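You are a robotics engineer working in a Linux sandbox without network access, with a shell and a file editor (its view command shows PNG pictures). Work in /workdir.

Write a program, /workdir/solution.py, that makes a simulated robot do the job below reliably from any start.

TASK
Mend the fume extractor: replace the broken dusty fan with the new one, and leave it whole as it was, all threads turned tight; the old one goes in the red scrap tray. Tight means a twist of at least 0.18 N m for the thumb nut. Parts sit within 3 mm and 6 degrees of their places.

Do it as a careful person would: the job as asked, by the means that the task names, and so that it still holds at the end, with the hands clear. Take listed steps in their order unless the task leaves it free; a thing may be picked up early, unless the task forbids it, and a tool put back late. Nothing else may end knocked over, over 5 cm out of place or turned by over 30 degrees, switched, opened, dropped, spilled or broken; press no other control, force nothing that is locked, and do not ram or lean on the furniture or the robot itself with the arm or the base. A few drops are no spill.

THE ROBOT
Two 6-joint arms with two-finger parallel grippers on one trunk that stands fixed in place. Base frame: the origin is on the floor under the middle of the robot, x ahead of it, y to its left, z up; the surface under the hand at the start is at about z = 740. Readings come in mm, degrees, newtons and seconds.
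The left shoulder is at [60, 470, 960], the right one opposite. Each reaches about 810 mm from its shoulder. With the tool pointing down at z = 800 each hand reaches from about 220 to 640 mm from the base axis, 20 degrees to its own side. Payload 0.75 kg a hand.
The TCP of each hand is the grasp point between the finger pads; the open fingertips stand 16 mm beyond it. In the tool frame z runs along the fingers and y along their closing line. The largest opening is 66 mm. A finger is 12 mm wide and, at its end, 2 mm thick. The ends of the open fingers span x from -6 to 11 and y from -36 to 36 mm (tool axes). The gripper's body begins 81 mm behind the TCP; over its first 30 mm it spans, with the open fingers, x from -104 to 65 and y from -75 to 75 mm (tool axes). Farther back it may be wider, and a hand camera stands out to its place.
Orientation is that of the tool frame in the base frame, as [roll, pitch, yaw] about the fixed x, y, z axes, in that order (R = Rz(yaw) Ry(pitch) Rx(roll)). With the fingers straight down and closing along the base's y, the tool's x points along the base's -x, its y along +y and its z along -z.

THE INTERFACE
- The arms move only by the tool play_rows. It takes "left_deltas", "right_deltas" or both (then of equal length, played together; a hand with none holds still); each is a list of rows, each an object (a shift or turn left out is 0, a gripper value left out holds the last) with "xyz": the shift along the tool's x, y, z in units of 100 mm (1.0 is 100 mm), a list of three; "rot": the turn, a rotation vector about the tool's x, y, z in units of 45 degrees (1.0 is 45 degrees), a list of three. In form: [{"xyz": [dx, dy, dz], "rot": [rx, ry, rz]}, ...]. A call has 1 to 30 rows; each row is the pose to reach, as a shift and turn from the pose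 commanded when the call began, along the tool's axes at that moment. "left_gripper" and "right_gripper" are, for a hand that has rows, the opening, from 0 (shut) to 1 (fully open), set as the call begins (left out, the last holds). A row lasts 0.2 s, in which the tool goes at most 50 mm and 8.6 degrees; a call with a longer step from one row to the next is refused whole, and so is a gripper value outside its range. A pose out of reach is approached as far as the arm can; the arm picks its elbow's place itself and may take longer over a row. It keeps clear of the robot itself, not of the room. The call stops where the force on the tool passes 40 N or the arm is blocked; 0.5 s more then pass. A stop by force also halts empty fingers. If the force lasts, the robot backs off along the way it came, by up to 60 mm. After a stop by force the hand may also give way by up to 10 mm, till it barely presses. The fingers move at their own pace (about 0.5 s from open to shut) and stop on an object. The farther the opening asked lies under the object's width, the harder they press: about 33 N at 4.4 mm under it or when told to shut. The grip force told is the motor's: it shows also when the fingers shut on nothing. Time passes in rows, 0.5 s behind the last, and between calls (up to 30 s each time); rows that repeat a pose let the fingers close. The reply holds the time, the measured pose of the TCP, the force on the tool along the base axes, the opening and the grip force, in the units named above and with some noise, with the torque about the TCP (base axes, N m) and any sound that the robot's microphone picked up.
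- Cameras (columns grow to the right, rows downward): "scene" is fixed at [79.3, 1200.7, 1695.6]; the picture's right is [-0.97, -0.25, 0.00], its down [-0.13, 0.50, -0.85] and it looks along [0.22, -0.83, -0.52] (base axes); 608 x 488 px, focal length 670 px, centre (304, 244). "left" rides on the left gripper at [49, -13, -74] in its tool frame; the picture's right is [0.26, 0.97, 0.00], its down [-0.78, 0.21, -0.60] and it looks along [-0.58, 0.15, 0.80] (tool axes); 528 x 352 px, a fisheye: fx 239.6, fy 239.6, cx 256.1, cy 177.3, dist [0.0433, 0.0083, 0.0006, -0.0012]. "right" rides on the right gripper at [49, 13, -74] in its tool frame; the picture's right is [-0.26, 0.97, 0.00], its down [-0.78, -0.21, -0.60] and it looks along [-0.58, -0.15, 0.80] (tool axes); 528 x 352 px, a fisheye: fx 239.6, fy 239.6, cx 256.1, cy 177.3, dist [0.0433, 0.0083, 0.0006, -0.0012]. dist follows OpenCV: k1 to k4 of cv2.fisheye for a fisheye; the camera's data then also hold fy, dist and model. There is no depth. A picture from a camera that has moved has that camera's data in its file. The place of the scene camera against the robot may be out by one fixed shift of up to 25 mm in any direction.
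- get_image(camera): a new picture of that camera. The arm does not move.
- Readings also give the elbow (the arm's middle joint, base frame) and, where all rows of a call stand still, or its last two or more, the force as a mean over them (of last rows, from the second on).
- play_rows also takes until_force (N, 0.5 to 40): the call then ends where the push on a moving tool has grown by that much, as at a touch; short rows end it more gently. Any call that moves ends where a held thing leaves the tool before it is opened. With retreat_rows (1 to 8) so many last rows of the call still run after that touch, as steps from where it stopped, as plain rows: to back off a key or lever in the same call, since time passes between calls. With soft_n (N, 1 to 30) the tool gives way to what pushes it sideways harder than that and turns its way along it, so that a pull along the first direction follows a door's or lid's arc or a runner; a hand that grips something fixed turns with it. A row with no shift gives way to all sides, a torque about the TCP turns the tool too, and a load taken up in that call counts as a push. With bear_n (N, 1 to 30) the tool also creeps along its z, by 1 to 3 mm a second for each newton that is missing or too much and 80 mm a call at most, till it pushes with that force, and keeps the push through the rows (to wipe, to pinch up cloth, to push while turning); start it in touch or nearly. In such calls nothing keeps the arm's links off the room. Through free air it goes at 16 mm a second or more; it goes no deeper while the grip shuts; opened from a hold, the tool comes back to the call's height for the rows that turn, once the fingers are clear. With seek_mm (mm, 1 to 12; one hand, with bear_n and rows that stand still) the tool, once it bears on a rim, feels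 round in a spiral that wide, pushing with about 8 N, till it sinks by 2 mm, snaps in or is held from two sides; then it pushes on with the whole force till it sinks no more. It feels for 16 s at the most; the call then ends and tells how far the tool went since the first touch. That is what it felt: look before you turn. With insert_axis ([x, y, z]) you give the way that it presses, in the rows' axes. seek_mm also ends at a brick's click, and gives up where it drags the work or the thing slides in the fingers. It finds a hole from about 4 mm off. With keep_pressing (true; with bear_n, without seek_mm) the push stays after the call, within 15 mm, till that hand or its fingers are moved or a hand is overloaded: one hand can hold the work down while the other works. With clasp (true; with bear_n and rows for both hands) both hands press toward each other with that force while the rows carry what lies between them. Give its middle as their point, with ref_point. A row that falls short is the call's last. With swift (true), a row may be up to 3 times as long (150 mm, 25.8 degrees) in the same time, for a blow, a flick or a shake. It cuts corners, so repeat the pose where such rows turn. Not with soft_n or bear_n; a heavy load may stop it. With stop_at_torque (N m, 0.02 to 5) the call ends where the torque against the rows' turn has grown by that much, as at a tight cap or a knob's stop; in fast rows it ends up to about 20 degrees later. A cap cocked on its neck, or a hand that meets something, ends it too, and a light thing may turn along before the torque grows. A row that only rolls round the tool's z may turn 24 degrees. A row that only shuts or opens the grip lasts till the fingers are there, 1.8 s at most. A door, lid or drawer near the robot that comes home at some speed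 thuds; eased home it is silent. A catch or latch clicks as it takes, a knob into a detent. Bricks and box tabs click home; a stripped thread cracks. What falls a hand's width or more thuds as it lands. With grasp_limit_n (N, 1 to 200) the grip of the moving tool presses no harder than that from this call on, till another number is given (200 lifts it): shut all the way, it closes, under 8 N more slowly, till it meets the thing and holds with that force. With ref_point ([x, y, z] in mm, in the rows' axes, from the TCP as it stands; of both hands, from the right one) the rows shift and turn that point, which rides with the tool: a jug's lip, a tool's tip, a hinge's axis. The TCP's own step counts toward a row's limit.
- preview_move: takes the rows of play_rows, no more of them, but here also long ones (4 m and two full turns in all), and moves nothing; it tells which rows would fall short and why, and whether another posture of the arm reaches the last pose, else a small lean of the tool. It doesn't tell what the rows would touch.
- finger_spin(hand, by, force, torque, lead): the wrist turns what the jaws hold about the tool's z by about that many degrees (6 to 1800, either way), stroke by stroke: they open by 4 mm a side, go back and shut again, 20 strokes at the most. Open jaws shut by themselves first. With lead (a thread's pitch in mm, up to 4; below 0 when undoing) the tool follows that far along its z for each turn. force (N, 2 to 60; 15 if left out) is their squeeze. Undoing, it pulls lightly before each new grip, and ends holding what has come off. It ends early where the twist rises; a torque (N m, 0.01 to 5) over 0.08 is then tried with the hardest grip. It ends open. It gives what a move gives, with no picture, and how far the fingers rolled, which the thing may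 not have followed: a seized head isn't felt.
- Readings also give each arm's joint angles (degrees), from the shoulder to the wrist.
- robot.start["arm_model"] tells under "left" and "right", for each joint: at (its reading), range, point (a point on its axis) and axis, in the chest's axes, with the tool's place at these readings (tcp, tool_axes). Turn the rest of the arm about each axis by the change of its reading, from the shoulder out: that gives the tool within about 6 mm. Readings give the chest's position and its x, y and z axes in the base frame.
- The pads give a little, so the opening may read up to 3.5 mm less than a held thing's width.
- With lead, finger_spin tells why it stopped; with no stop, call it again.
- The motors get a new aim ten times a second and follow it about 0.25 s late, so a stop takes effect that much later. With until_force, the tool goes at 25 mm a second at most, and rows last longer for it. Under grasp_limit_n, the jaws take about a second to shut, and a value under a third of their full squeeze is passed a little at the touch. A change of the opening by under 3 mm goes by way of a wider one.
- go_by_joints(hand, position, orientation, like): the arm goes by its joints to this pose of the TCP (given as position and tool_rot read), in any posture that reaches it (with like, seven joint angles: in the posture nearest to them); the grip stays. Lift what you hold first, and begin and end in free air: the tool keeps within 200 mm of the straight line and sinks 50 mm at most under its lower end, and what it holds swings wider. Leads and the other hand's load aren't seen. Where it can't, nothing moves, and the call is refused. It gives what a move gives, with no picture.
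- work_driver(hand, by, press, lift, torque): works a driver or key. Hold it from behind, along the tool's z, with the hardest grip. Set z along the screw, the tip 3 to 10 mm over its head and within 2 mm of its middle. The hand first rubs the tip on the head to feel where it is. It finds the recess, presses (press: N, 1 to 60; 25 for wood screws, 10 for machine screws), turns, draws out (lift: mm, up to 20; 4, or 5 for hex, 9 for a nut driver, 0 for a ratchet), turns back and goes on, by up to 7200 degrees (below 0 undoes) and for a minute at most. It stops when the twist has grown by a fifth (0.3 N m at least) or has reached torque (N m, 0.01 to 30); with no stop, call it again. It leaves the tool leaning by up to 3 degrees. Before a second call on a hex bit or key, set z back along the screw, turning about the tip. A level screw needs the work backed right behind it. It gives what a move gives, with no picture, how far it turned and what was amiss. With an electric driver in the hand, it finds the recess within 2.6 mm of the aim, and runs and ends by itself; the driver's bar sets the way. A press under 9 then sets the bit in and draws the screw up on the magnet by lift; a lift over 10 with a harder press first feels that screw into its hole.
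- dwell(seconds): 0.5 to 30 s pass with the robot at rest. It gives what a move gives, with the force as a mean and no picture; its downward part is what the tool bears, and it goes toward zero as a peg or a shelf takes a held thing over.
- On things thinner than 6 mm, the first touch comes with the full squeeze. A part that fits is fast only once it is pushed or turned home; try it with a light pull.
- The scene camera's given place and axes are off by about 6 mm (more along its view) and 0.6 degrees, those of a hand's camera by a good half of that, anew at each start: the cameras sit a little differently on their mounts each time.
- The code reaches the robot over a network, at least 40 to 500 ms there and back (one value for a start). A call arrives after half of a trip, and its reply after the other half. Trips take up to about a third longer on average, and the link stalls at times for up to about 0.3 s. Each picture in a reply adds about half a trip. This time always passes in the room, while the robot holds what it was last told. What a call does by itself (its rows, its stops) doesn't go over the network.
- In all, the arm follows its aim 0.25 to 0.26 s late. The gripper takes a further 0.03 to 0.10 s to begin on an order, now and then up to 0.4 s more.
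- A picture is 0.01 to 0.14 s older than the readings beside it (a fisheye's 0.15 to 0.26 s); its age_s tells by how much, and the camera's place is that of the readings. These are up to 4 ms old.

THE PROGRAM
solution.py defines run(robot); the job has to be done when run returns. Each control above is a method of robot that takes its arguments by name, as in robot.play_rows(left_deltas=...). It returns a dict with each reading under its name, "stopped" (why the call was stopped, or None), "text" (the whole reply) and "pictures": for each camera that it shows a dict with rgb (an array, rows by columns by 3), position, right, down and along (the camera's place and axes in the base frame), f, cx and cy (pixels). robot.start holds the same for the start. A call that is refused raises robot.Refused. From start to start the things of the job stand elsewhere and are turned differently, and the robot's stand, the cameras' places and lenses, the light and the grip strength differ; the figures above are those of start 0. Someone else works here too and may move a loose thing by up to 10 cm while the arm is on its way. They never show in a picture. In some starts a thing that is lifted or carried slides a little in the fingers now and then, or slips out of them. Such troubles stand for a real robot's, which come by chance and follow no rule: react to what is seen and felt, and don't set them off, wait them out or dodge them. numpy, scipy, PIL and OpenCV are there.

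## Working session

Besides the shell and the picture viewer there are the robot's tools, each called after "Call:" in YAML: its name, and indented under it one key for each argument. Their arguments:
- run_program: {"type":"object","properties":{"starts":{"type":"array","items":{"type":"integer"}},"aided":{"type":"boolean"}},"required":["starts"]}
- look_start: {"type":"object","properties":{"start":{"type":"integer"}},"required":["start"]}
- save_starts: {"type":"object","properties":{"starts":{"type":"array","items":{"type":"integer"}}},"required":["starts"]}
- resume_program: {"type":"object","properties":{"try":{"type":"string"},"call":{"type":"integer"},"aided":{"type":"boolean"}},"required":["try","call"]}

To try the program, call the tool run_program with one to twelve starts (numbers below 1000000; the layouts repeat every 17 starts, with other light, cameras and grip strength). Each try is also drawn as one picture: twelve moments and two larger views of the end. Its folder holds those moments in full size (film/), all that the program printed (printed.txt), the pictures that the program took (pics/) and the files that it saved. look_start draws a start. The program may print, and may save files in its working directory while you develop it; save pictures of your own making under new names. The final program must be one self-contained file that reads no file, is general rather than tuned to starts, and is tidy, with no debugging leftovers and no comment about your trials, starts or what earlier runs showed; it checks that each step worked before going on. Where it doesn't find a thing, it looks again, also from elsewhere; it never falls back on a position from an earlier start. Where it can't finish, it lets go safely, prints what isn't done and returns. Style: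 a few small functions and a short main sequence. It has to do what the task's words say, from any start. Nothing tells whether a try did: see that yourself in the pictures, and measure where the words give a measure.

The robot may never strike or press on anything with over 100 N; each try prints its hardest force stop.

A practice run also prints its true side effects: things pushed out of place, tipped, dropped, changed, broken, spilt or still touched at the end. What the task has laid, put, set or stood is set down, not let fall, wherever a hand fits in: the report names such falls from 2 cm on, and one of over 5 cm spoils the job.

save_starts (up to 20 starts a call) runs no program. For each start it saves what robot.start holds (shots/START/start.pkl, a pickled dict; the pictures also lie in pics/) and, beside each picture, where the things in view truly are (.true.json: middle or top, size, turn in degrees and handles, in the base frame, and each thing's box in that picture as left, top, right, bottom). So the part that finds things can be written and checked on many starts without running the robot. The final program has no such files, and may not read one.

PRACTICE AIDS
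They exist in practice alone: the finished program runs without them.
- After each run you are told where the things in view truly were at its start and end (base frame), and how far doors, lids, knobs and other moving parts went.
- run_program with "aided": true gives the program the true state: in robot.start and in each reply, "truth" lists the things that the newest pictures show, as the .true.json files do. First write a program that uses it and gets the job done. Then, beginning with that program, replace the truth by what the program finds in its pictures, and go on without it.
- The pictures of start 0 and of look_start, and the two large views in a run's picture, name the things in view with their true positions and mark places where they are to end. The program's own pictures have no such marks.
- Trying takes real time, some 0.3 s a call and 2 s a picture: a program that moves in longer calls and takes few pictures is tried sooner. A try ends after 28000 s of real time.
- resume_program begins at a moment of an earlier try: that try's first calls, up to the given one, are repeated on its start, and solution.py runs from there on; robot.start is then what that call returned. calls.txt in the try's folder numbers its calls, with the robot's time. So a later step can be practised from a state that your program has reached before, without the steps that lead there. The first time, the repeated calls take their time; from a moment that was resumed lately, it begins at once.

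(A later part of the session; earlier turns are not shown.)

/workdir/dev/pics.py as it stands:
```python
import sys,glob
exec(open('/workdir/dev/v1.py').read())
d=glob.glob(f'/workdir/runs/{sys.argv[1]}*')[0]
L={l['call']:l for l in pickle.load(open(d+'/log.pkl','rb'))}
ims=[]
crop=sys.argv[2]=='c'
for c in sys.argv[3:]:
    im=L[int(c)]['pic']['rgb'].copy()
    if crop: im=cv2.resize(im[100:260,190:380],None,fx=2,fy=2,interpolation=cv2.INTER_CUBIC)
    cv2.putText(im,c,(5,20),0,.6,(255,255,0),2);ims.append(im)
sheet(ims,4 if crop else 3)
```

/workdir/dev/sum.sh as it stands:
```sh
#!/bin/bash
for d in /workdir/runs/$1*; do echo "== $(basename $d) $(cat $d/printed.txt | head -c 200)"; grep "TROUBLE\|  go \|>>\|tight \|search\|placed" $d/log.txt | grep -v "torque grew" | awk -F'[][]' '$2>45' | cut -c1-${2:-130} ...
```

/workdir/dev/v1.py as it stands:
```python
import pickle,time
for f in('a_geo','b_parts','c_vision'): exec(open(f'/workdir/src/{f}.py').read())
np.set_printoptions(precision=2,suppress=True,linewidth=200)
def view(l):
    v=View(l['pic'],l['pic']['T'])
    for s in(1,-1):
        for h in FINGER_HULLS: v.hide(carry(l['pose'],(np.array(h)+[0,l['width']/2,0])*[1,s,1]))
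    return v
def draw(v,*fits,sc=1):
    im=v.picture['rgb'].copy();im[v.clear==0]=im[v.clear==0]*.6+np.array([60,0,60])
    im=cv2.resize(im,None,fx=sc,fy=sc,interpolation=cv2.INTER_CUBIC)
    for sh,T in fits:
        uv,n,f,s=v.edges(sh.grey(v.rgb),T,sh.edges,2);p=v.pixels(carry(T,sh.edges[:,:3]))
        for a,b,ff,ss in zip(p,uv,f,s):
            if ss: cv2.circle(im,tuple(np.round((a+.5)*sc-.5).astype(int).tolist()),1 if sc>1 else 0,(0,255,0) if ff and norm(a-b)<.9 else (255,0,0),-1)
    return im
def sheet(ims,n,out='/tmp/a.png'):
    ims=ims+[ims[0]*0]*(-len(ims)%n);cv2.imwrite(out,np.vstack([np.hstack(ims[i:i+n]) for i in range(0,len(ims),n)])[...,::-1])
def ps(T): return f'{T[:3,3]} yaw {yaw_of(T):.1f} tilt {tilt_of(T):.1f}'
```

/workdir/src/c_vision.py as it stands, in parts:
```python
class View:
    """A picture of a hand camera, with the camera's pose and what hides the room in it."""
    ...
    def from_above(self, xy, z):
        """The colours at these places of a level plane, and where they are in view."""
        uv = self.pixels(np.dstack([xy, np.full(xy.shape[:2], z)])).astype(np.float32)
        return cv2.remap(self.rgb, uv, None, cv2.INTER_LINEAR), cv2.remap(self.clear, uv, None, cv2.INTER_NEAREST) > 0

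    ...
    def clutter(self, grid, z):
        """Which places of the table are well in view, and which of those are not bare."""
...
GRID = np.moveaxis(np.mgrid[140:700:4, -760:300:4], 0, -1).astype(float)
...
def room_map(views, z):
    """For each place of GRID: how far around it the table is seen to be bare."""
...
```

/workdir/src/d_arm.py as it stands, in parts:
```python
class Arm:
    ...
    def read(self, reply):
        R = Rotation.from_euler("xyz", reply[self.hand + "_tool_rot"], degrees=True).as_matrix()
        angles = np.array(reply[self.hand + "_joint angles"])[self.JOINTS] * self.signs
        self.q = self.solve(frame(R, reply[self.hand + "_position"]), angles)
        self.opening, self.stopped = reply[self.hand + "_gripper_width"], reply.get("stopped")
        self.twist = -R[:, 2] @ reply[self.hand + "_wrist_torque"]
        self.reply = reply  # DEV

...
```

```bash
cd /workdir; for s in 9 13; do echo == $s; awk '/STEP scrap/{p=1} p' runs/021_start$s/log.txt | cut -c1-190 | head -70; done
```

```text
== 9
[373] STEP scrap old fan
[378] sight extractor [390.13 -60.05 821.08] yaw -74.6 tilt 0.0 0.77
[382] calibrate 0.89 [ -0.17  -0.35   0.87   0.5   -0.82  -0.04 388.69 -61.22 778.6  -75.15] 0.05 0.02
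[385] calibrate 0.69 [ -0.2   -0.6    1.4    0.57  -1.17   0.8  388.16 -61.33 778.51 -76.13] 0.67 0.57
[388] calibrate 0.79 [ -0.21  -1.27   2.56   0.61  -1.59   1.26 386.75 -59.69 778.84 -76.58] 1.83 0.90
[391] calibrate 0.84 [ -0.19  -0.64   1.41   0.55  -1.02   0.66 387.84 -60.76 778.47 -75.96] 3.40 1.03
[395] calibrate 0.85 [ -0.17   0.06   0.04   0.5   -0.32  -0.26 389.35 -61.59 778.46 -75.  ] 5.49 1.35
[398] sight scrap tray [400.   146.15 754.6 ] yaw -66.6 tilt 0.0 0.69
[399] plan old fan 16 roll 1.96 9.12 [400.   146.15 753.6 ] yaw -66.6 tilt 0.0
[403] sight old fan [389.42 -61.48 778.39] yaw -75.1 tilt 0.0 0.72
[404]   grip at [-1.04  0.21  0.49] [-0.05 -0.54  0.18  0.08 -0.64 -0.24]
[410] sight scrap tray [399.08 154.81 757.54] yaw -66.9 tilt 0.0 0.85
[414]   held [ -1.91   0.21 -18.36] yaw -14.5 tilt 15.2 0.66
[420]   go 5 2.00 [ 3.17 -3.02  6.45] 4.38
[421]   >> play_rows ['stops so far: 1, the hardest at 41 N', 'stopped in row 7 (left hand): the force on the tool passed its limit at 41 N (the readings are from after the stop); the comman
[422]   >> go_by_joints ['stops so far: 1, the hardest at 41 N']
[423]   >> dwell ['stops so far: 1, the hardest at 41 N']
[424]   held [ -2.09   0.09 -18.24] yaw -14.3 tilt 16.8 0.66
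[424] lowered old fan [ 5.77  2.59 14.63] yaw 0.3 tilt 0.2
[425]   >> play_rows ['stops so far: 1, the hardest at 41 N']
[426]   >> play_rows ['stops so far: 1, the hardest at 41 N']
[427]   >> play_rows ['stops so far: 1, the hardest at 41 N']
[428]   >> dwell ['stops so far: 1, the hardest at 41 N']
[429]   held [ -2.05   0.1  -18.21] yaw -14.4 tilt 16.7 0.72
[430]   >> play_rows ['stops so far: 1, the hardest at 41 N']
[431]   >> play_rows ['stops so far: 1, the hardest at 41 N']
[432]   >> play_rows ['stops so far: 1, the hardest at 41 N']
[433]   >> play_rows ['stops so far: 1, the hardest at 41 N']
[434]   >> play_rows ['stops so far: 1, the hardest at 41 N']
[435]   >> play_rows ['stops so far: 2, the hardest at 41 N', 'stopped in row 3 (left hand): the force on the tool passed its limit at 41 N (the readings are from after the stop); the comman
[436]   >> go_by_joints ['stops so far: 2, the hardest at 41 N']
[436] TROUBLE the left hand was stopped: stopped in row 3 (left hand): the force on the tool passed its limit at 41 N (the readings are from after the stop); the commanded pose is now the me
[437]   >> play_rows ['stops so far: 2, the hardest at 41 N', "stopped in row 1 (left hand): the force on the tool changed by as much as was asked; the commanded pose now lies on the row's l
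[438]   >> go_by_joints ['stops so far: 2, the hardest at 41 N']
[439]   >> play_rows ['stops so far: 2, the hardest at 41 N']
[440]   >> play_rows ['stops so far: 2, the hardest at 41 N']
[441]   >> play_rows ['stops so far: 2, the hardest at 41 N']
[442]   >> play_rows ['stops so far: 2, the hardest at 41 N']
[443]   >> play_rows ['stops so far: 2, the hardest at 41 N']
[444]   >> go_by_joints ['stops so far: 2, the hardest at 41 N']
[445]   >> play_rows ['stops so far: 2, the hardest at 41 N']
[446]   >> dwell ['stops so far: 2, the hardest at 41 N']
[447] sight old fan [396.49 141.04 768.81] yaw -66.5 tilt 0.0 0.89
[448]   >> go_by_joints ['stops so far: 2, the hardest at 41 N']
[449]   >> play_rows ['stops so far: 2, the hardest at 41 N']
[450]   >> play_rows ['stops so far: 2, the hardest at 41 N']
[451]   >> dwell ['stops so far: 2, the hardest at 41 N']
[452] calibrate 0.83 [ -0.15   0.02  -0.11   0.37   0.17  -0.   395.12 140.85 768.66 -67.01] 0.00 0.01
[453]   >> play_rows ['stops so far: 2, the hardest at 41 N']
[454]   >> play_rows ['stops so far: 2, the hardest at 41 N']
[455]   >> play_rows ['stops so far: 2, the hardest at 41 N']
[456]   >> dwell ['stops so far: 2, the hardest at 41 N']
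[457] calibrate 0.83 [ -0.14  -0.09   0.04   0.34  -0.1    0.16 395.67 140.21 769.21 -67.08] 1.91 1.28
[458]   >> play_rows ['stops so far: 2, the hardest at 41 N']
[459]   >> play_rows ['stops so far: 2, the hardest at 41 N']
[460]   >> dwell ['stops so far: 2, the hardest at 41 N']
[461] calibrate 0.74 [ -0.14  -0.19   0.12   0.33  -0.16  -0.05 395.71 140.45 769.54 -66.8 ] 2.39 1.47
[462]   >> play_rows ['stops so far: 2, the hardest at 41 N']
[463]   >> dwell ['stops so far: 2, the hardest at 41 N']
[464] calibrate 0.75 [ -0.13  -0.03  -0.07   0.31  -0.08  -0.13 396.23 140.   769.25 -66.71] 3.15 1.30
[465]   >> play_rows ['stops so far: 2, the hardest at 41 N']
[466]   >> play_rows ['stops so far: 2, the hardest at 41 N']
[467]   >> dwell ['stops so far: 2, the hardest at 41 N']
[468] calibrate 0.79 [ -0.12  -0.04  -0.13   0.29  -0.05  -0.33 396.6  139.98 769.57 -66.53] 5.20 1.51
[469]   >> play_rows ['stops so far: 2, the hardest at 41 N']
[470]   >> dwell ['stops so far: 2, the hardest at 41 N']
[471] sight scrap tray [390.33 142.25 749.58] yaw -66.5 tilt 0.0 0.57
[472]   >> play_rows ['stops so far: 2, the hardest at 41 N']
[472] plan old fan 0 roll 7.10 6.72 [390.33 142.25 748.58] yaw -66.5 tilt 0.0
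[473]   >> play_rows ['stops so far: 2, the hardest at 41 N']
== 13
[349] STEP scrap old fan
[354] sight extractor [ 367.56 -136.51  820.6 ] yaw -67.6 tilt 0.0 0.62
[361] plan old fan 24 roll -6.21 6.74 [328.   128.   764.05] yaw -60.0 tilt 0.0
[365] sight old fan [ 366.69 -136.29  778.12] yaw -67.7 tilt 0.0 0.77
[371]   go 5 1.20 [-0.06  3.08  1.69] 3.08
[371]   grip at [-0.06  3.08  1.69] [-0.82  0.05  0.99 -0.    1.    0.35]
[371] TROUBLE the hand did not get to the old fan
[378] sight extractor [ 367.65 -136.76  820.61] yaw -67.7 tilt 0.0 0.57
[387] plan old fan 24 roll -6.20 6.74 [328.   128.   764.05] yaw -60.0 tilt 0.0
[391] sight old fan [ 366.27 -136.95  778.22] yaw -67.7 tilt 0.0 0.65
[397]   go 5 1.20 [0.2  2.7  2.31] 2.71
[397]   grip at [0.2  2.7  2.31] [-0.65  0.62  0.72 -0.4   1.12  2.94]
[403]   go 4 5 [-0.17 -1.09 -1.55] 1.10
[403] TROUBLE row 1 steps farther than a row can; nothing moved
[404] TROUBLE row 1 steps farther than a row can; nothing moved
[405] TROUBLE row 1 steps farther than a row can; nothing moved
[406] TROUBLE row 1 steps farther than a row can; nothing moved
[408]   >> play_rows ["stopped in row 24 (right hand): the force on the tool changed by as much as was asked; the commanded pose now lies on the row's line, as far along as the tool got"]
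[411] cpu 18.42
```

```bash
cd /workdir; awk '/STEP fit new/{p=1} p' runs/021_start6/log.txt | cut -c1-150 | head -60; dev/sum.sh 021_start12 150 60
```

```text
[406] STEP fit new fan
[411] sight extractor [ 280.83 -217.11  822.59] yaw 85.9 tilt 0.0 0.49
[412] plan new fan 0 roll 19.04 -21.98 [ 280.83 -217.11  779.59] yaw 85.9 tilt 0.0
[416] sight new fan [ 247.03 -403.52  764.96] yaw 15.5 tilt 0.0 0.56
[417]   grip at [0.15 1.02 0.01] [ 0.24 -0.04  0.11 -0.53  0.03  0.8 ]
[422] sight extractor [ 279.44 -219.65  824.34] yaw 86.0 tilt 0.0 0.61
[426]   held [  0.06  -0.36 -19.14] yaw 11.5 tilt 0.9 0.55
[433]   held [  0.73  -0.29 -19.92] yaw 11.0 tilt 0.5 0.69
[433] lowered new fan [-0.14  0.56 -2.18] yaw -0.4 tilt 0.1
[437] sight new fan [ 280.4  -217.82  778.24] yaw 85.5 tilt 0.0 0.70
[437] placed new fan [-0.74  0.38 -1.36] yaw -0.4 tilt 0.0
[437] STEP fit filter
[440] sight extractor [ 280.84 -217.88  822.52] yaw 85.8 tilt 0.0 0.55
[441] plan filter 0 roll 10.73 -37.03 [ 280.84 -217.88  803.72] yaw 85.8 tilt 0.0
[445] sight filter [ 268.14 -542.9   747.9 ] yaw -29.9 tilt 0.0 0.75
[446]   grip at [0.45 0.53 0.15] [ 0.12 -0.05  0.2  -0.7  -0.16  0.85]
[451] sight extractor [ 279.49 -220.09  823.89] yaw 85.8 tilt 0.0 0.59
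[455]   held [  0.12  -0.11 -18.08] yaw 0.0 tilt 0.7 0.66
[462]   held [  0.1   -0.21 -18.  ] yaw 0.2 tilt 1.2 0.61
[462] lowered filter [ 0.5   0.26 -1.3 ] yaw 0.3 tilt 0.7
[466] sight filter [ 280.91 -217.47  803.  ] yaw 86.1 tilt 0.0 0.85
[466] placed filter [ 0.41 -0.04 -0.72] yaw 0.3 tilt 0.0
[466] STEP fit grille
[470] sight extractor [ 280.76 -217.6   822.89] yaw 85.9 tilt 0.0 0.59
[471] plan grille 0 roll 1.48 7.98 [ 280.76 -217.6   822.89] yaw 85.9 tilt 0.0
[475] sight grille [ 449.75 -564.89  739.37] yaw 29.9 tilt 0.0 0.89
[476]   grip at [ 0.42  0.95 -0.02] [ 0.11 -0.2  -0.2  -0.52  0.4   0.37]
[481] sight extractor [ 280.76 -217.6   822.89] yaw 85.9 tilt 0.0 0.00
[483] sight extractor [ 280.76 -217.6   822.89] yaw 85.9 tilt 0.0 0.00
[486] sight extractor [ 280.76 -217.6   822.89] yaw 85.9 tilt 0.0 0.00
[488] sight extractor [ 280.76 -217.6   822.89] yaw 85.9 tilt 0.0 0.00
[491] sight extractor [ 280.76 -217.6   822.89] yaw 85.9 tilt 0.0 0.00
[493] sight extractor [ 280.76 -217.6   822.89] yaw 85.9 tilt 0.0 0.00
[496] sight extractor [ 280.76 -217.6   822.89] yaw 85.9 tilt 0.0 0.00
[498] sight extractor [ 280.76 -217.6   822.89] yaw 85.9 tilt 0.0 0.00
[501] sight extractor [ 280.76 -217.6   822.89] yaw 85.9 tilt 0.0 0.00
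[503] sight extractor [ 280.76 -217.6   822.89] yaw 85.9 tilt 0.0 0.00
[503] TROUBLE the extractor is not where it was
[508]   held [ -0.06  -0.07 -19.85] yaw 44.6 tilt 0.2 0.83
[513]   held [ -0.04  -0.06 -19.87] yaw 44.6 tilt 0.2 0.86
[513] lowered grille [ 0.93  0.93 -3.99] yaw 0.1 tilt 0.3
[518] sight extractor [ 281.06 -216.36  824.03] yaw 85.8 tilt 0.0 0.39
[521] search extractor [ 320.25 -172.42  822.09] yaw 85.9 tilt 0.0 0.00
[524] search extractor [ 340.   -260.    822.09] yaw 85.9 tilt 0.0 0.00
[527] search extractor [ 510.   -240.    822.09] yaw 85.9 tilt 0.0 0.00
[530] search extractor [ 689.85 -582.68  820.68] yaw 170.9 tilt 5.5 0.32
[533] search extractor [ 330.   -500.    822.09] yaw 85.9 tilt 0.0 0.00
[536] search extractor [ 280.58 -219.69  816.79] yaw 85.8 tilt 0.0 0.71
[539] confirm extractor [ 281.15 -226.95  827.33] yaw 86.0 tilt 5.4 0.38
[542] search extractor [ 279.63 -218.12  821.01] yaw 86.1 tilt 0.0 0.66
[545] confirm extractor [ 298.   -192.87  821.  ] yaw 86.0 tilt 0.0 0.20
[545] TROUBLE the extractor was not found
[550] sight extractor [ 280.3  -217.86  821.93] yaw 86.0 tilt 0.0 0.70
[551] plan grille 0 roll -23.84 22.93 [ 280.3  -217.86  821.93] yaw 86.0 tilt 0.0
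[555] sight grille [ 451.17 -563.12  739.1 ] yaw 70.3 tilt 0.0 0.86
[556]   grip at [ 0.85 -0.47  0.14] [ 0.13 -0.29  0.17 -0.17 -0.02  0.37]
[561] sight extractor [ 280.3  -217.86  821.93] yaw 86.0 tilt 0.0 0.00
[563] sight extractor [ 280.3  -217.86  821.93] yaw 86.0 tilt 0.0 0.00
[566] sight extractor [ 280.3  -217.86  821.93] yaw 86.0 tilt 0.0 0.00
[568] sight extractor [ 280.3  -217.86  821.93] yaw 86.0 tilt 0.0 0.00
== 021_start12 The extractor is mended.
[47] search scrap tray [ 330.   -500.    769.61] yaw 0.0 tilt 0.0 0.00
[50] search scrap tray [406.24 106.6  766.31] yaw 84.0 tilt 0.0 0.74
[115]   go 5 1.20 [-0.65 -1.23 -0.93] 1.39
[164]   go 4 1.20 [-0.91  0.17  0.75] 0.93
[442] placed old fan [1.09 1.96 1.45] yaw -0.1 tilt 0.0
[471]   go 5 0.73 [-1.18  0.23  0.26] 1.20
[481] placed new fan [ 0.12 -0.18 -0.68] yaw -0.3 tilt 0.0
[504]   go 5 0.73 [ 0.5  -0.    1.05] 0.52
[514] placed filter [0.08 0.68 0.33] yaw -0.1 tilt 0.0
[553] placed grille [-0.28  0.77  0.03] yaw -0.1 tilt 0.0
[579] placed thumb nut [ 0.85 -0.65 -1.22] yaw 0.3 tilt 0.0
[662]   go 5 1.20 [ 0.59  0.08 -0.95] 0.60
[667] tight -0.12 -0.31
[682]   go 5 1.20 [-0.47 -0.71 -0.7 ] 0.86
[718] placed thumb nut [-1.4  -0.87 -0.25] yaw -0.2 tilt 0.0
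[745]   go 5 1.20 [ 0.54 -0.85 -1.91] 1.01
[757]   go 4 1.20 [ 0.38  0.21 -1.49] 0.75
[816] tight -0.12 0.44
```

```bash
cd /workdir; python3 dev/pics.py 021_start6 f 411 470 481 486 518 521 536 539 545; head -20 runs/021_start6/log.txt | cut -c1-170
```

```text
[0] mount right [-4.12 -0.23  4.33] 0.86
[0] mount left [ 0.8  -0.73 -3.52] 0.93
[0] STEP survey
[4] search extractor [ 289.4  -188.49  829.03] yaw 84.2 tilt 5.5 0.89
[7] confirm extractor [ 288.28 -199.23  822.07] yaw 82.9 tilt 5.3 0.79
[10] calibrate 0.84 [   2.13    2.45   -2.43   -3.72    3.92   -0.16  288.09 -209.34  822.07   86.63] 0.29 0.04
[13] calibrate 0.82 [   2.21    1.85   -2.09   -3.77    4.1     0.96  286.99 -211.68  824.09   85.68] 3.08 1.55
[16] calibrate 0.83 [   2.15    0.94   -0.86   -3.69    3.93    1.45  283.   -216.33  822.86   85.07] 6.95 2.28
[19] calibrate 0.84 [   2.14    0.95   -0.67   -3.69    3.8     1.46  282.48 -216.81  821.77   85.08] 9.08 2.51
[23] calibrate 0.73 [   2.11    0.81   -0.6    -3.65    3.79    1.28  282.14 -216.88  822.09   85.23] 11.16 2.40
[26] search new fan [ 248.03 -403.79  764.32] yaw 15.5 tilt 0.0 0.66
[29] confirm new fan [ 247.17 -404.26  766.07] yaw 15.4 tilt 0.0 0.66
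[32] search scrap tray [310.46  87.9  764.35] yaw -70.0 tilt 0.0 0.41
[35] search scrap tray [ 786.88 -309.35  772.77] yaw 20.0 tilt 0.0 0.14
[38] search scrap tray [ 822.85 -395.73  770.29] yaw -84.4 tilt 0.0 0.21
[41] search scrap tray [ 330.   -500.    770.59] yaw 0.0 tilt 0.0 0.00
[44] search scrap tray [307.2   81.74 765.27] yaw -69.6 tilt 0.0 0.81
[47] confirm scrap tray [305.17  79.37 768.39] yaw -69.7 tilt 0.0 0.86
[47] STEP unscrew thumb nut
[51] sight extractor [ 282.04 -217.01  822.04] yaw 85.2 tilt 0.0 0.78
```

View /tmp/a.png

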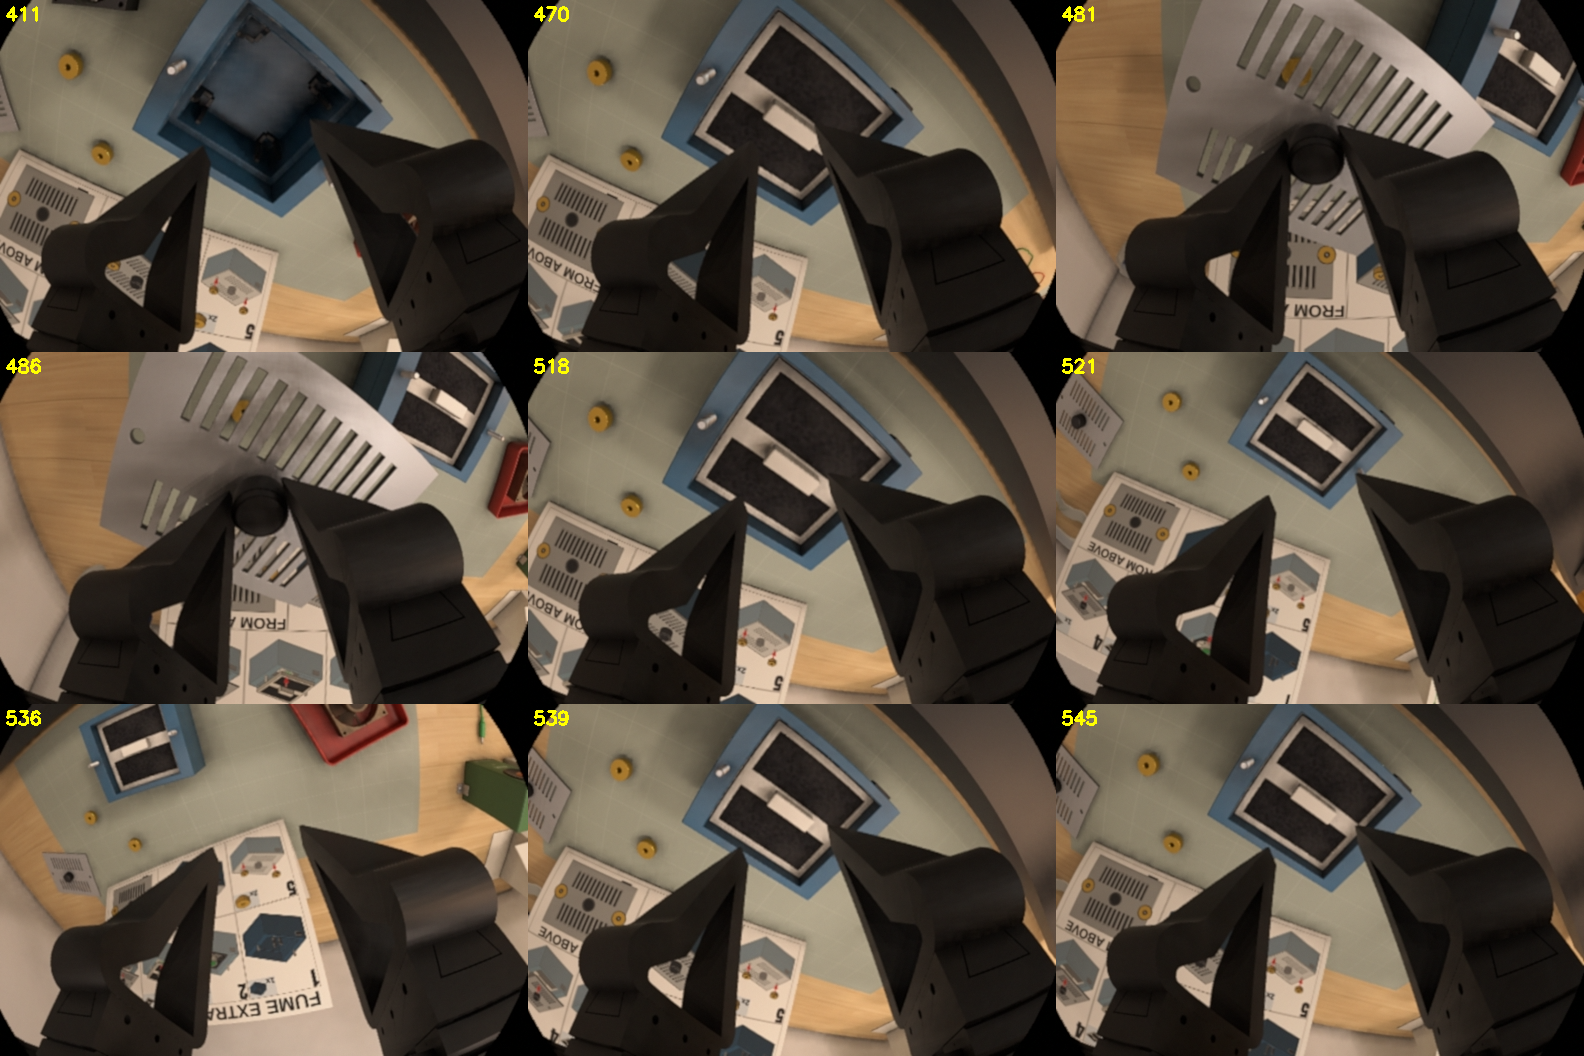

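```bash
cd /workdir; cat > dev/r1.py <<'E'
import sys,glob
exec(open('/workdir/dev/v1.py').read())
def load(r):
    d=glob.glob(f'/workdir/runs/{r}')[0]
    return pickle.load(open(d+'/log.pkl','rb')),open(d+'/log.txt').read()
def show(views,z,sc=3):
    acc=np.zeros(GRID.shape[:2]+(3,));n=np.zeros(GRID.shape[:2])
    for v in views:
        rgb,_=v.from_above(GRID,z);c,_=v.clutter(GRID,z);acc+=rgb*c[...,None];n+=c
    im=np.uint8(acc/np.maximum(n,1)[...,None]);room=room_map(views,z)
    cl=np.any([v.clutter(GRID,z)[1] for v in views],0)
    b=im.copy();b[cl]=(255,0,0);b[room>45]=(0,120,0);b[room>77]=(0,200,0);b[room>102]=(0,255,255)
    return cv2.resize(np.vstack([im[::-1,::-1],b[::-1,::-1]]),None,fx=sc,fy=sc,interpolation=cv2.INTER_NEAREST)
if __name__=='__main__':
  ims=[]
  for a in sys.argv[1:]:
    r,c,k=a.split(':');L,_=load(r);L=[l for l in L if l['call']<=int(c)][-int(k):]
    ims.append(show([view(l) for l in L],740,2))
  sheet(ims,3)
E
grep "park\|TROUBLE" runs/021_start1[56]/log.txt | cut -c1-140
```

```text
runs/021_start15/log.txt:[134] park thumb nut [ 308.   -360.    755.69] yaw 0.0 tilt 0.0
runs/021_start15/log.txt:[249] TROUBLE there is no room for the grille
runs/021_start15/log.txt:[263] TROUBLE there is no room for the grille
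runs/021_start15/log.txt:[277] TROUBLE there is no room for the grille
runs/021_start15/log.txt:[291] park thumb nut [ 516.   -472.    755.69] yaw 0.0 tilt 0.0
runs/021_start15/log.txt:[327] TROUBLE there is no room for the grille
runs/021_start15/log.txt:[341] TROUBLE there is no room for the grille
runs/021_start15/log.txt:[355] TROUBLE there is no room for the grille
runs/021_start15/log.txt:[369] TROUBLE there is no room for the grille
runs/021_start15/log.txt:[383] TROUBLE there is no room for the grille
runs/021_start16/log.txt:[122] park thumb nut [ 276.   -460.    753.92] yaw 0.0 tilt 0.0
runs/021_start16/log.txt:[230] park thumb nut [ 480.   -384.    753.92] yaw 0.0 tilt 0.0
runs/021_start16/log.txt:[267] TROUBLE there is no room for the grille
runs/021_start16/log.txt:[281] TROUBLE there is no room for the grille
runs/021_start16/log.txt:[295] TROUBLE there is no room for the grille
runs/021_start16/log.txt:[309] TROUBLE there is no room for the grille
runs/021_start16/log.txt:[323] TROUBLE there is no room for the grille
```

```bash
cd /workdir; python3 dev/r1.py 021_start15:134:4 021_start15:327:4 021_start16:122:4 021_start16:267:4 020_start2:283:4 021_start13:361:2
```

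```text
(no output)
```

View /tmp/a.png

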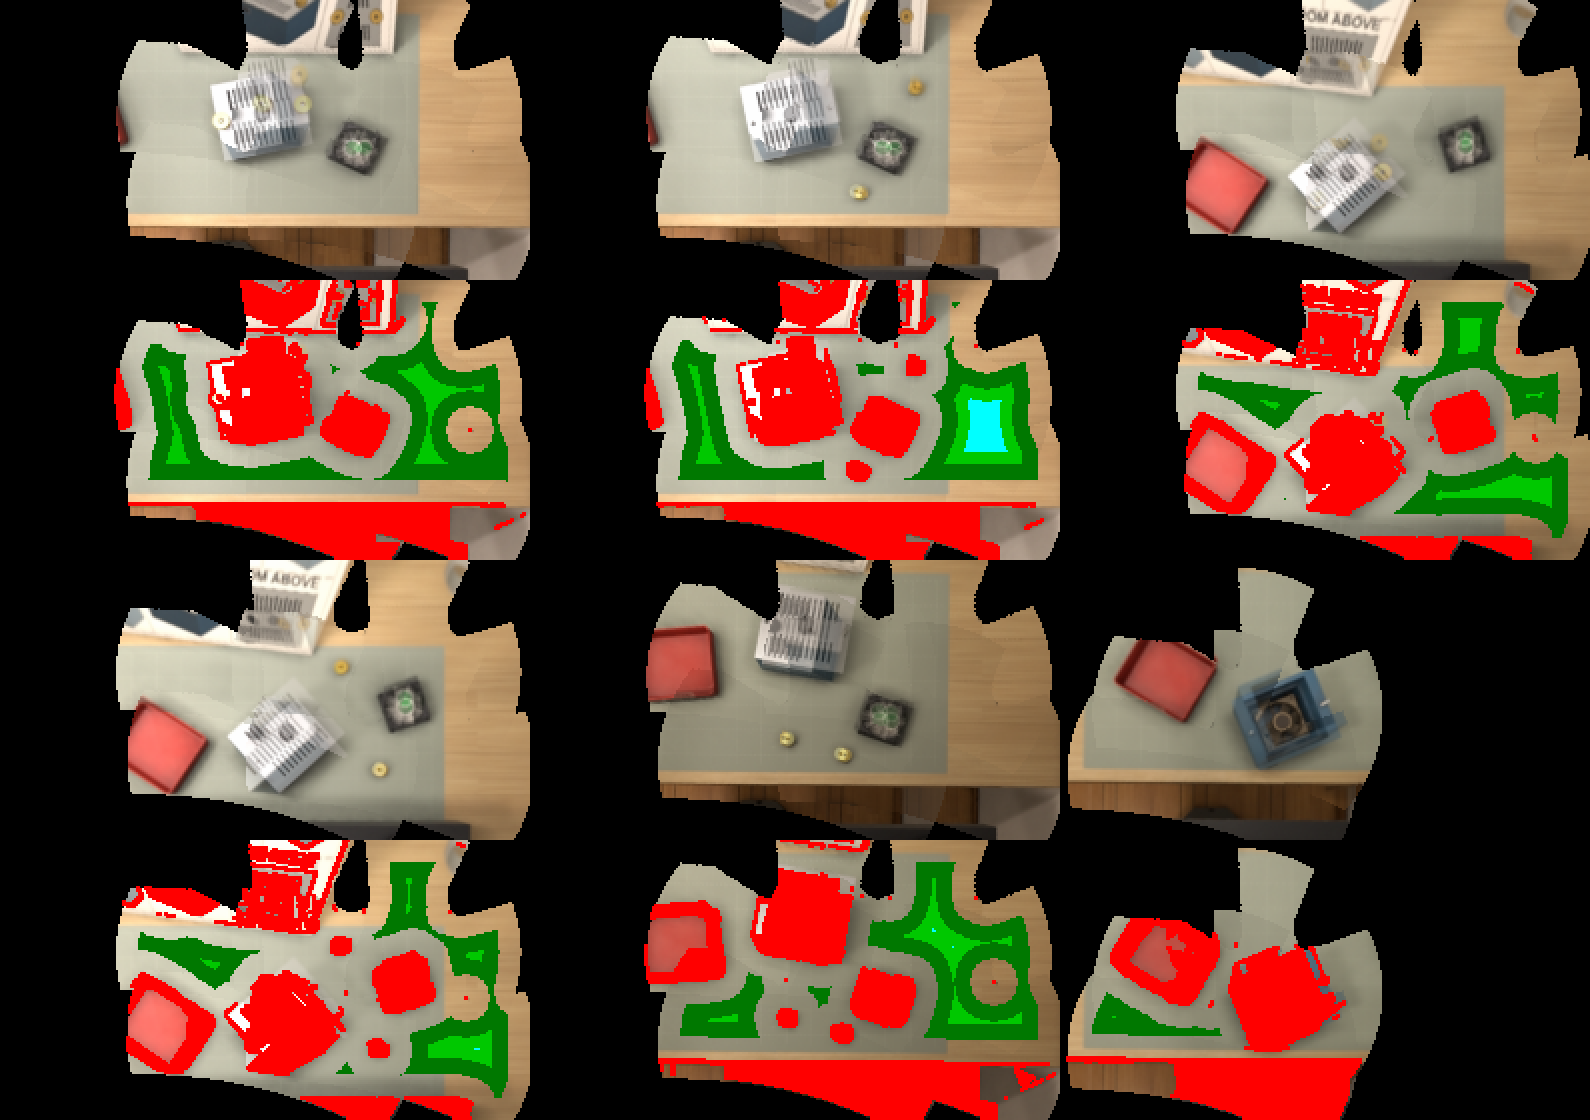

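```bash
cd /workdir; for s in 4 5 7 8 10 11 12; do echo "== $s"; grep "TROUBLE\|lowered\|tight \|sight scrap\|plan old" runs/021_start$s/log.txt | cut -c1-110; done
```

```text
== 4
[161] lowered thumb nut [-1.76 -0.53  0.98] yaw 0.3 tilt 6.2
[272] lowered thumb nut [ 0.87  0.75 -0.39] yaw 0.4 tilt 5.1
[309] lowered grille [ 0.91 -0.08 -0.14] yaw -0.1 tilt 0.5
[347] lowered filter [ 3.26  0.58 -0.41] yaw -0.1 tilt 0.3
[377] sight scrap tray [313.32 152.54 777.05] yaw -2.9 tilt 0.0 0.46
[378] plan old fan 16 roll -15.18 13.35 [313.32 152.54 776.05] yaw -2.9 tilt 0.0
[389] sight scrap tray [325.28 160.23 776.66] yaw -3.1 tilt 0.0 0.41
[391] sight scrap tray [342.3  159.11 776.67] yaw -3.6 tilt 0.0 0.94
[394] sight scrap tray [343.73 155.47 780.04] yaw -3.9 tilt 0.0 0.75
[402] lowered old fan [ 0.46 -0.38 -3.31] yaw -0.2 tilt 0.2
[420] TROUBLE the new fan slipped out of the fingers
[467] lowered new fan [ 0.04  0.63 -1.04] yaw -0.3 tilt 0.2
[501] lowered filter [-0.14 -0.32 -0.52] yaw -0.1 tilt 0.2
[535] lowered grille [-0.65 -0.82  0.6 ] yaw -0.1 tilt 0.2
[565] lowered thumb nut [-0.2   0.29 -0.44] yaw 0.2 tilt 2.4
[658] tight -0.10 -0.45
[686] TROUBLE the extractor is not where it was
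[696] lowered thumb nut [ 0.06  0.39 -1.82] yaw -0.1 tilt 5.5
[727] lowered thumb nut [-0.76  0.56  0.21] yaw 0.0 tilt 5.7
[822] tight -0.08 -0.48
== 5
[143] lowered thumb nut [ 0.14 -1.29  2.42] yaw 0.3 tilt 3.0
[259] lowered thumb nut [ 0.65 -0.18  2.13] yaw -0.2 tilt 3.6
[295] lowered grille [ 0.12  1.49 -0.7 ] yaw -0.3 tilt 0.1
[332] lowered filter [-1.31  0.21 -0.99] yaw -0.0 tilt 0.3
[348] plan old fan 0 roll 3.19 -9.65 [272.    -8.   764.77] yaw -30.0 tilt 0.0
[363] lowered old fan [-0.17 -0.11 -0.6 ] yaw 0.1 tilt 0.4
[388] sight scrap tray [374.08 115.01 769.52] yaw 75.1 tilt 0.0 0.83
[389] plan old fan 0 roll -7.75 -3.61 [374.08 115.01 768.52] yaw -14.9 tilt 0.0
[400] sight scrap tray [376.01 116.82 768.09] yaw 75.4 tilt 0.0 0.62
[408] lowered old fan [ 1.18 -0.96  0.06] yaw -0.2 tilt 0.2
[444] lowered new fan [ 0.86 -0.13 -0.2 ] yaw -0.0 tilt 0.1
[478] lowered filter [-0.25  0.32 -0.3 ] yaw -0.1 tilt 0.9
[506] lowered grille [-0.48 -0.23  0.13] yaw 0.0 tilt 0.2
[536] lowered thumb nut [ 0.76 -1.13 -1.04] yaw 0.1 tilt 2.9
[622] tight -0.11 0.09
[651] lowered thumb nut [-0.02  0.04 -0.04] yaw -0.1 tilt 3.4
[737] tight -0.12 -0.17
== 7
[164] TROUBLE the thumb nut slipped out of the fingers
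[206] lowered thumb nut [-0.2  -1.04 -0.13] yaw 0.2 tilt 3.4
[327] lowered thumb nut [2.74 1.09 1.36] yaw -0.4 tilt 4.9
[375] lowered grille [ 2.69  3.38 -0.56] yaw 0.3 tilt 0.6
[417] lowered filter [-1.57 -0.61 -0.4 ] yaw -0.0 tilt 0.3
[429] sight scrap tray [327.32  38.46 771.25] yaw -58.4 tilt 0.0 0.85
[430] plan old fan 0 roll 13.70 0.67 [327.32  38.46 770.25] yaw -58.4 tilt 0.0
[442] sight scrap tray [326.51  39.67 769.75] yaw -58.9 tilt 0.0 0.85
[451] lowered old fan [-2.24  0.35  0.62] yaw -0.4 tilt 0.4
[490] lowered new fan [-0.03  0.67  0.08] yaw 0.2 tilt 0.4
[531] lowered filter [-1.03  1.   -0.56] yaw 0.2 tilt 0.3
[565] lowered grille [-5.39 -4.42 20.43] yaw -0.1 tilt 1.6
[578] lowered grille [-1.1   0.21  0.13] yaw -0.1 tilt 0.2
[607] lowered thumb nut [-0.66  0.31 10.08] yaw 0.0 tilt 0.6
[616] lowered thumb nut [-1.81  2.25  9.73] yaw 0.1 tilt 0.8
[630] lowered thumb nut [ 0.77 -1.23 -0.21] yaw 0.1 tilt 1.7
[733] tight -0.09 0.15
[765] lowered thumb nut [-0.77 -0.05  9.24] yaw 0.3 tilt 1.0
[774] lowered thumb nut [-0.78 -0.97  0.67] yaw 0.0 tilt 2.4
[867] tight -0.09 1.40
== 8
[143] lowered thumb nut [-0.48  0.41 -0.67] yaw -0.6 tilt 4.5
[256] lowered thumb nut [ 2.17 -1.4   2.09] yaw -0.3 tilt 6.3
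[292] lowered grille [-0.56 -0.21 -0.49] yaw 0.0 tilt 0.0
[328] lowered filter [-0.95 -0.54 -0.91] yaw -0.2 tilt 0.5
[340] sight scrap tray [305.3  -34.73 768.37] yaw -90.4 tilt 0.0 0.86
[341] plan old fan 0 roll -25.98 15.95 [305.3  -34.73 767.37] yaw -90.4 tilt 0.0
[351] sight scrap tray [305.49 -32.12 767.23] yaw -90.3 tilt 0.0 0.81
[360] lowered old fan [-1.77  0.57  0.56] yaw -0.0 tilt 0.1
[395] lowered new fan [ 0.51  0.26 -0.56] yaw -0.1 tilt 0.0
[428] lowered filter [0.13 0.23 0.46] yaw 0.0 tilt 0.4
[461] lowered grille [-0.89  3.11 19.95] yaw 0.1 tilt 1.2
[472] lowered grille [-0.06  0.83  0.03] yaw -0.1 tilt 0.1
[504] lowered thumb nut [1.25 3.36 9.51] yaw 0.0 tilt 3.8
[514] lowered thumb nut [-1.15  2.16  9.69] yaw -0.4 tilt 2.2
[524] lowered thumb nut [ 0.95 -1.82 -0.05] yaw -0.0 tilt 1.2
[620] tight -0.12 0.57
[654] lowered thumb nut [-0.56  0.76 10.83] yaw 0.0 tilt 3.3
[662] lowered thumb nut [-1.97  2.82  9.9 ] yaw -0.1 tilt 5.7
[671] lowered thumb nut [ 0.29 -0.97  0.16] yaw -0.3 tilt 2.6
[770] tight -0.08 2.24
== 10
[164] lowered thumb nut [-0.94  1.48 -0.36] yaw 0.2 tilt 1.5
[274] lowered thumb nut [ 1.98 -1.92 -0.22] yaw -0.2 tilt 1.4
[311] lowered grille [ 1.44  0.68 -0.34] yaw 0.2 tilt 0.2
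[347] lowered filter [ 1.66  0.33 -0.64] yaw 0.2 tilt 0.5
[363] plan old fan 0 roll -8.35 4.53 [284.     0.   765.03] yaw 60.0 tilt 0.0
[382] lowered old fan [ 0.44 -0.16 -1.9 ] yaw 0.2 tilt 0.6
[407] sight scrap tray [439.08  97.88 769.33] yaw 67.8 tilt 0.0 0.76
[408] plan old fan 0 roll -3.05 7.76 [439.08  97.88 768.33] yaw 67.8 tilt 0.0
[418] sight scrap tray [442.14  97.16 768.41] yaw 68.2 tilt 0.0 0.69
[426] lowered old fan [-0.34 -0.05  0.27] yaw 0.0 tilt 0.2
[458] lowered new fan [ 0.51 -0.39 -0.5 ] yaw -0.0 tilt 0.2
[487] lowered filter [ 2.41  0.38 22.29] yaw 0.0 tilt 3.0
[498] lowered filter [ 0.12  0.32 -0.4 ] yaw 0.1 tilt 0.2
[529] lowered grille [-1.15  0.02 -0.04] yaw 0.3 tilt 0.1
[555] lowered thumb nut [-0.29 -0.45 -0.02] yaw -0.1 tilt 2.4
[644] tight -0.08 0.12
[658] TROUBLE the thumb nut slipped out of the fingers
[702] lowered thumb nut [ 0.26 -0.14  0.49] yaw 0.5 tilt 3.3
[795] tight -0.09 0.21
== 11
[148] lowered thumb nut [-0.99  1.2   3.33] yaw -0.3 tilt 1.3
[257] lowered thumb nut [-1.62  0.36 -1.04] yaw 0.1 tilt 1.4
[274] TROUBLE there is no room for the grille
[310] lowered grille [ 0.2  -0.11 -0.6 ] yaw 0.0 tilt 0.1
[349] lowered filter [ 2.22 -0.26 -0.53] yaw -0.3 tilt 0.5
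[365] plan old fan 0 roll 9.54 5.30 [276.     0.   764.37] yaw 90.0 tilt 0.0
[381] lowered old fan [ 2.56 -2.34 -0.32] yaw -0.5 tilt 0.2
[406] sight scrap tray [408.5   90.32 769.5 ] yaw 85.3 tilt 0.0 0.80
[407] plan old fan 0 roll -5.16 17.24 [408.5   90.32 768.5 ] yaw 85.3 tilt 0.0
[417] sight scrap tray [409.56  92.21 768.1 ] yaw 85.1 tilt 0.0 0.62
[425] lowered old fan [-0.49  0.28 -0.42] yaw -0.2 tilt 0.4
[457] TROUBLE the extractor is not where it was
[466] lowered new fan [ 1.41  1.25 -0.52] yaw -0.3 tilt 0.4
[493] lowered new fan [-0.32 -0.6   0.2 ] yaw -0.2 tilt 0.7
[522] lowered filter [-0.25 -0.2  -0.34] yaw -0.1 tilt 0.1
[554] lowered grille [ 0.54 -0.51 -0.27] yaw -0.3 tilt 0.2
[585] lowered thumb nut [-0.29  0.35 -0.19] yaw -0.0 tilt 6.5
[594] lowered thumb nut [-0.33  0.29 -0.74] yaw -0.0 tilt 3.4
[698] tight -0.15 -0.47
[726] lowered thumb nut [-0.25 -0.72 -0.81] yaw -0.2 tilt 4.4
[818] tight -0.09 -0.31
== 12
[175] lowered thumb nut [ 0.61 -2.   -2.61] yaw 0.2 tilt 1.4
[287] lowered thumb nut [-1.01 -0.24 -1.5 ] yaw -0.3 tilt 3.2
[324] lowered grille [ 0.96 -1.04 -1.57] yaw -0.1 tilt 0.3
[362] lowered filter [-1.94 -1.06 -1.17] yaw 0.4 tilt 0.2
[379] plan old fan 0 roll 2.97 5.13 [276.    -4.   764.61] yaw -60.0 tilt 0.0
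[394] lowered old fan [1.07 0.66 0.85] yaw 0.0 tilt 0.4
[419] sight scrap tray [407.53 103.64 770.06] yaw 82.8 tilt 0.0 0.72
[420] plan old fan 0 roll 11.95 -24.36 [407.53 103.64 769.06] yaw -7.2 tilt 0.0
[430] sight scrap tray [413.41 106.43 768.28] yaw 81.3 tilt 0.0 0.79
[438] lowered old fan [ 0.76 -1.25  1.74] yaw 0.0 tilt 0.8
[477] lowered new fan [ 0.17  0.57 -0.13] yaw -0.4 tilt 0.3
[510] lowered filter [-0.16  0.32  0.37] yaw 0.0 tilt 0.4
[538] lowered grille [-1.03  1.7  18.13] yaw -0.8 tilt 2.2
[549] lowered grille [-0.94  0.71  0.36] yaw -0.1 tilt 0.1
[575] lowered thumb nut [ 0.49 -0.5  -1.15] yaw 0.2 tilt 1.4
[667] tight -0.12 -0.31
[695] lowered thumb nut [-2.15  2.83 11.53] yaw -0.0 tilt 4.3
[705] lowered thumb nut [-0.79 -1.4   1.94] yaw -0.7 tilt 7.6
[714] lowered thumb nut [-1.08 -1.1   0.63] yaw -0.5 tilt 3.8
[816] tight -0.12 0.44
```

```bash
cd /workdir; cat > dev/w1.py <<'E'
import sys,glob
exec(open('/workdir/dev/v1.py').read())
for d in sorted(glob.glob('/workdir/runs/02[01]*')):
    L=pickle.load(open(d+'/log.pkl','rb'))
    for hand in('right','left'):
        out=[]
        for l in [l for l in L if l['hand']==hand][::3]:
            v=View(l['pic'],l['pic']['T']);c0=v.clear.copy();v=view(l)
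            m=(c0>0)&(v.clear==0);px=v.rgb[m];g=px.sum(1)
            dark=px[(g<np.percentile(g,75))&(g>np.percentile(g,25))]
            f=dark.mean(0);s=np.median(v.rgb[v.clear>0],0)
            out.append(np.r_[f[1],f[0]/f[1],f[2]/f[1],s[1],s[0]/s[1],s[2]/s[1]])
        if out: print(d[-11:],hand,np.mean(out,0),np.std(out,0))
E
python3 dev/w1.py
```

```text
/020_start1 right [ 34.2    1.17   0.82 139.25   1.11   0.81] [ 3.38  0.02  0.02 17.63  0.06  0.05]
/020_start1 left [ 31.38   1.19   0.79 108.2    1.24   0.78] [ 1.54  0.06  0.01 16.14  0.09  0.03]
020_start14 right [ 34.03   1.13   0.85 133.44   1.08   0.84] [ 3.43  0.01  0.01 18.13  0.05  0.03]
020_start14 left [ 27.53   1.15   0.85 100.09   1.24   0.84] [ 0.81  0.06  0.01 19.86  0.2   0.  ]
/020_start2 right [ 30.5    1.15   0.84 118.57   1.11   0.83] [ 3.2   0.02  0.01 12.92  0.07  0.03]
/020_start3 right [ 33.56   1.11   0.88 126.12   1.07   0.84] [ 3.74  0.01  0.01 24.67  0.05  0.05]
/020_start3 left [ 35.88   1.15   0.87 104.42   1.08   0.85] [ 2.62  0.06  0.02 17.05  0.15  0.07]
021_start10 right [ 34.97   1.12   0.83 135.74   1.08   0.81] [ 3.22  0.02  0.01 18.18  0.06  0.04]
021_start10 left [31.43  1.15  0.81 99.36  1.28  0.77] [ 2.21  0.03  0.   17.55  0.12  0.04]
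021_start11 right [ 35.07   1.05   0.9  137.94   1.02   0.89] [ 3.65  0.01  0.01 17.85  0.04  0.03]
021_start11 left [29.2   1.16  0.86 88.16  1.36  0.82] [ 2.    0.03  0.01 16.55  0.16  0.04]
021_start12 right [ 30.67   1.04   0.93 122.57   1.     0.91] [ 3.7   0.02  0.01 15.57  0.05  0.05]
021_start12 left [28.65  1.08  0.9  86.45  1.31  0.85] [ 0.61  0.02  0.01 18.23  0.14  0.03]
021_start13 right [ 31.75   1.11   0.86 119.42   1.12   0.81] [2.74 0.01 0.01 9.83 0.04 0.05]
021_start15 right [ 45.51   1.09   0.91 167.     1.1    0.87] [ 4.12  0.01  0.01 12.37  0.05  0.02]
021_start16 right [ 42.84   1.1    0.9  156.22   1.09   0.86] [ 3.83  0.02  0.01 12.42  0.04  0.03]
/021_start4 right [ 34.69   1.1    0.84 128.35   1.08   0.79] [ 3.66  0.02  0.02 14.89  0.06  0.04]
/021_start4 left [ 35.16   1.08   0.87 123.18   1.03   0.88] [ 2.62  0.02  0.01 16.52  0.11  0.07]
/021_start5 right [ 32.61   1.11   0.89 128.41   1.07   0.86] [ 3.7   0.02  0.01 19.1   0.07  0.06]
/021_start5 left [34.54  1.21  0.84 97.91  1.41  0.81] [ 4.53  0.03  0.   24.52  0.16  0.02]
/021_start6 right [ 29.64   1.19   0.83 110.62   1.19   0.81] [ 3.42  0.03  0.02 14.92  0.08  0.04]
/021_start7 right [ 32.63   1.15   0.83 123.43   1.11   0.83] [ 4.1   0.03  0.02 20.65  0.11  0.05]
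/021_start8 right [ 29.13   1.1    0.88 118.5    1.1    0.86] [ 2.97  0.02  0.02 19.9   0.1   0.05]
/021_start9 right [ 37.53   1.08   0.85 146.86   1.07   0.82] [ 3.54  0.01  0.01 13.57  0.04  0.04]
/021_start9 left [ 37.38   1.19   0.81 109.11   1.32   0.79] [ 3.47  0.03  0.01 18.44  0.25  0.04]
```

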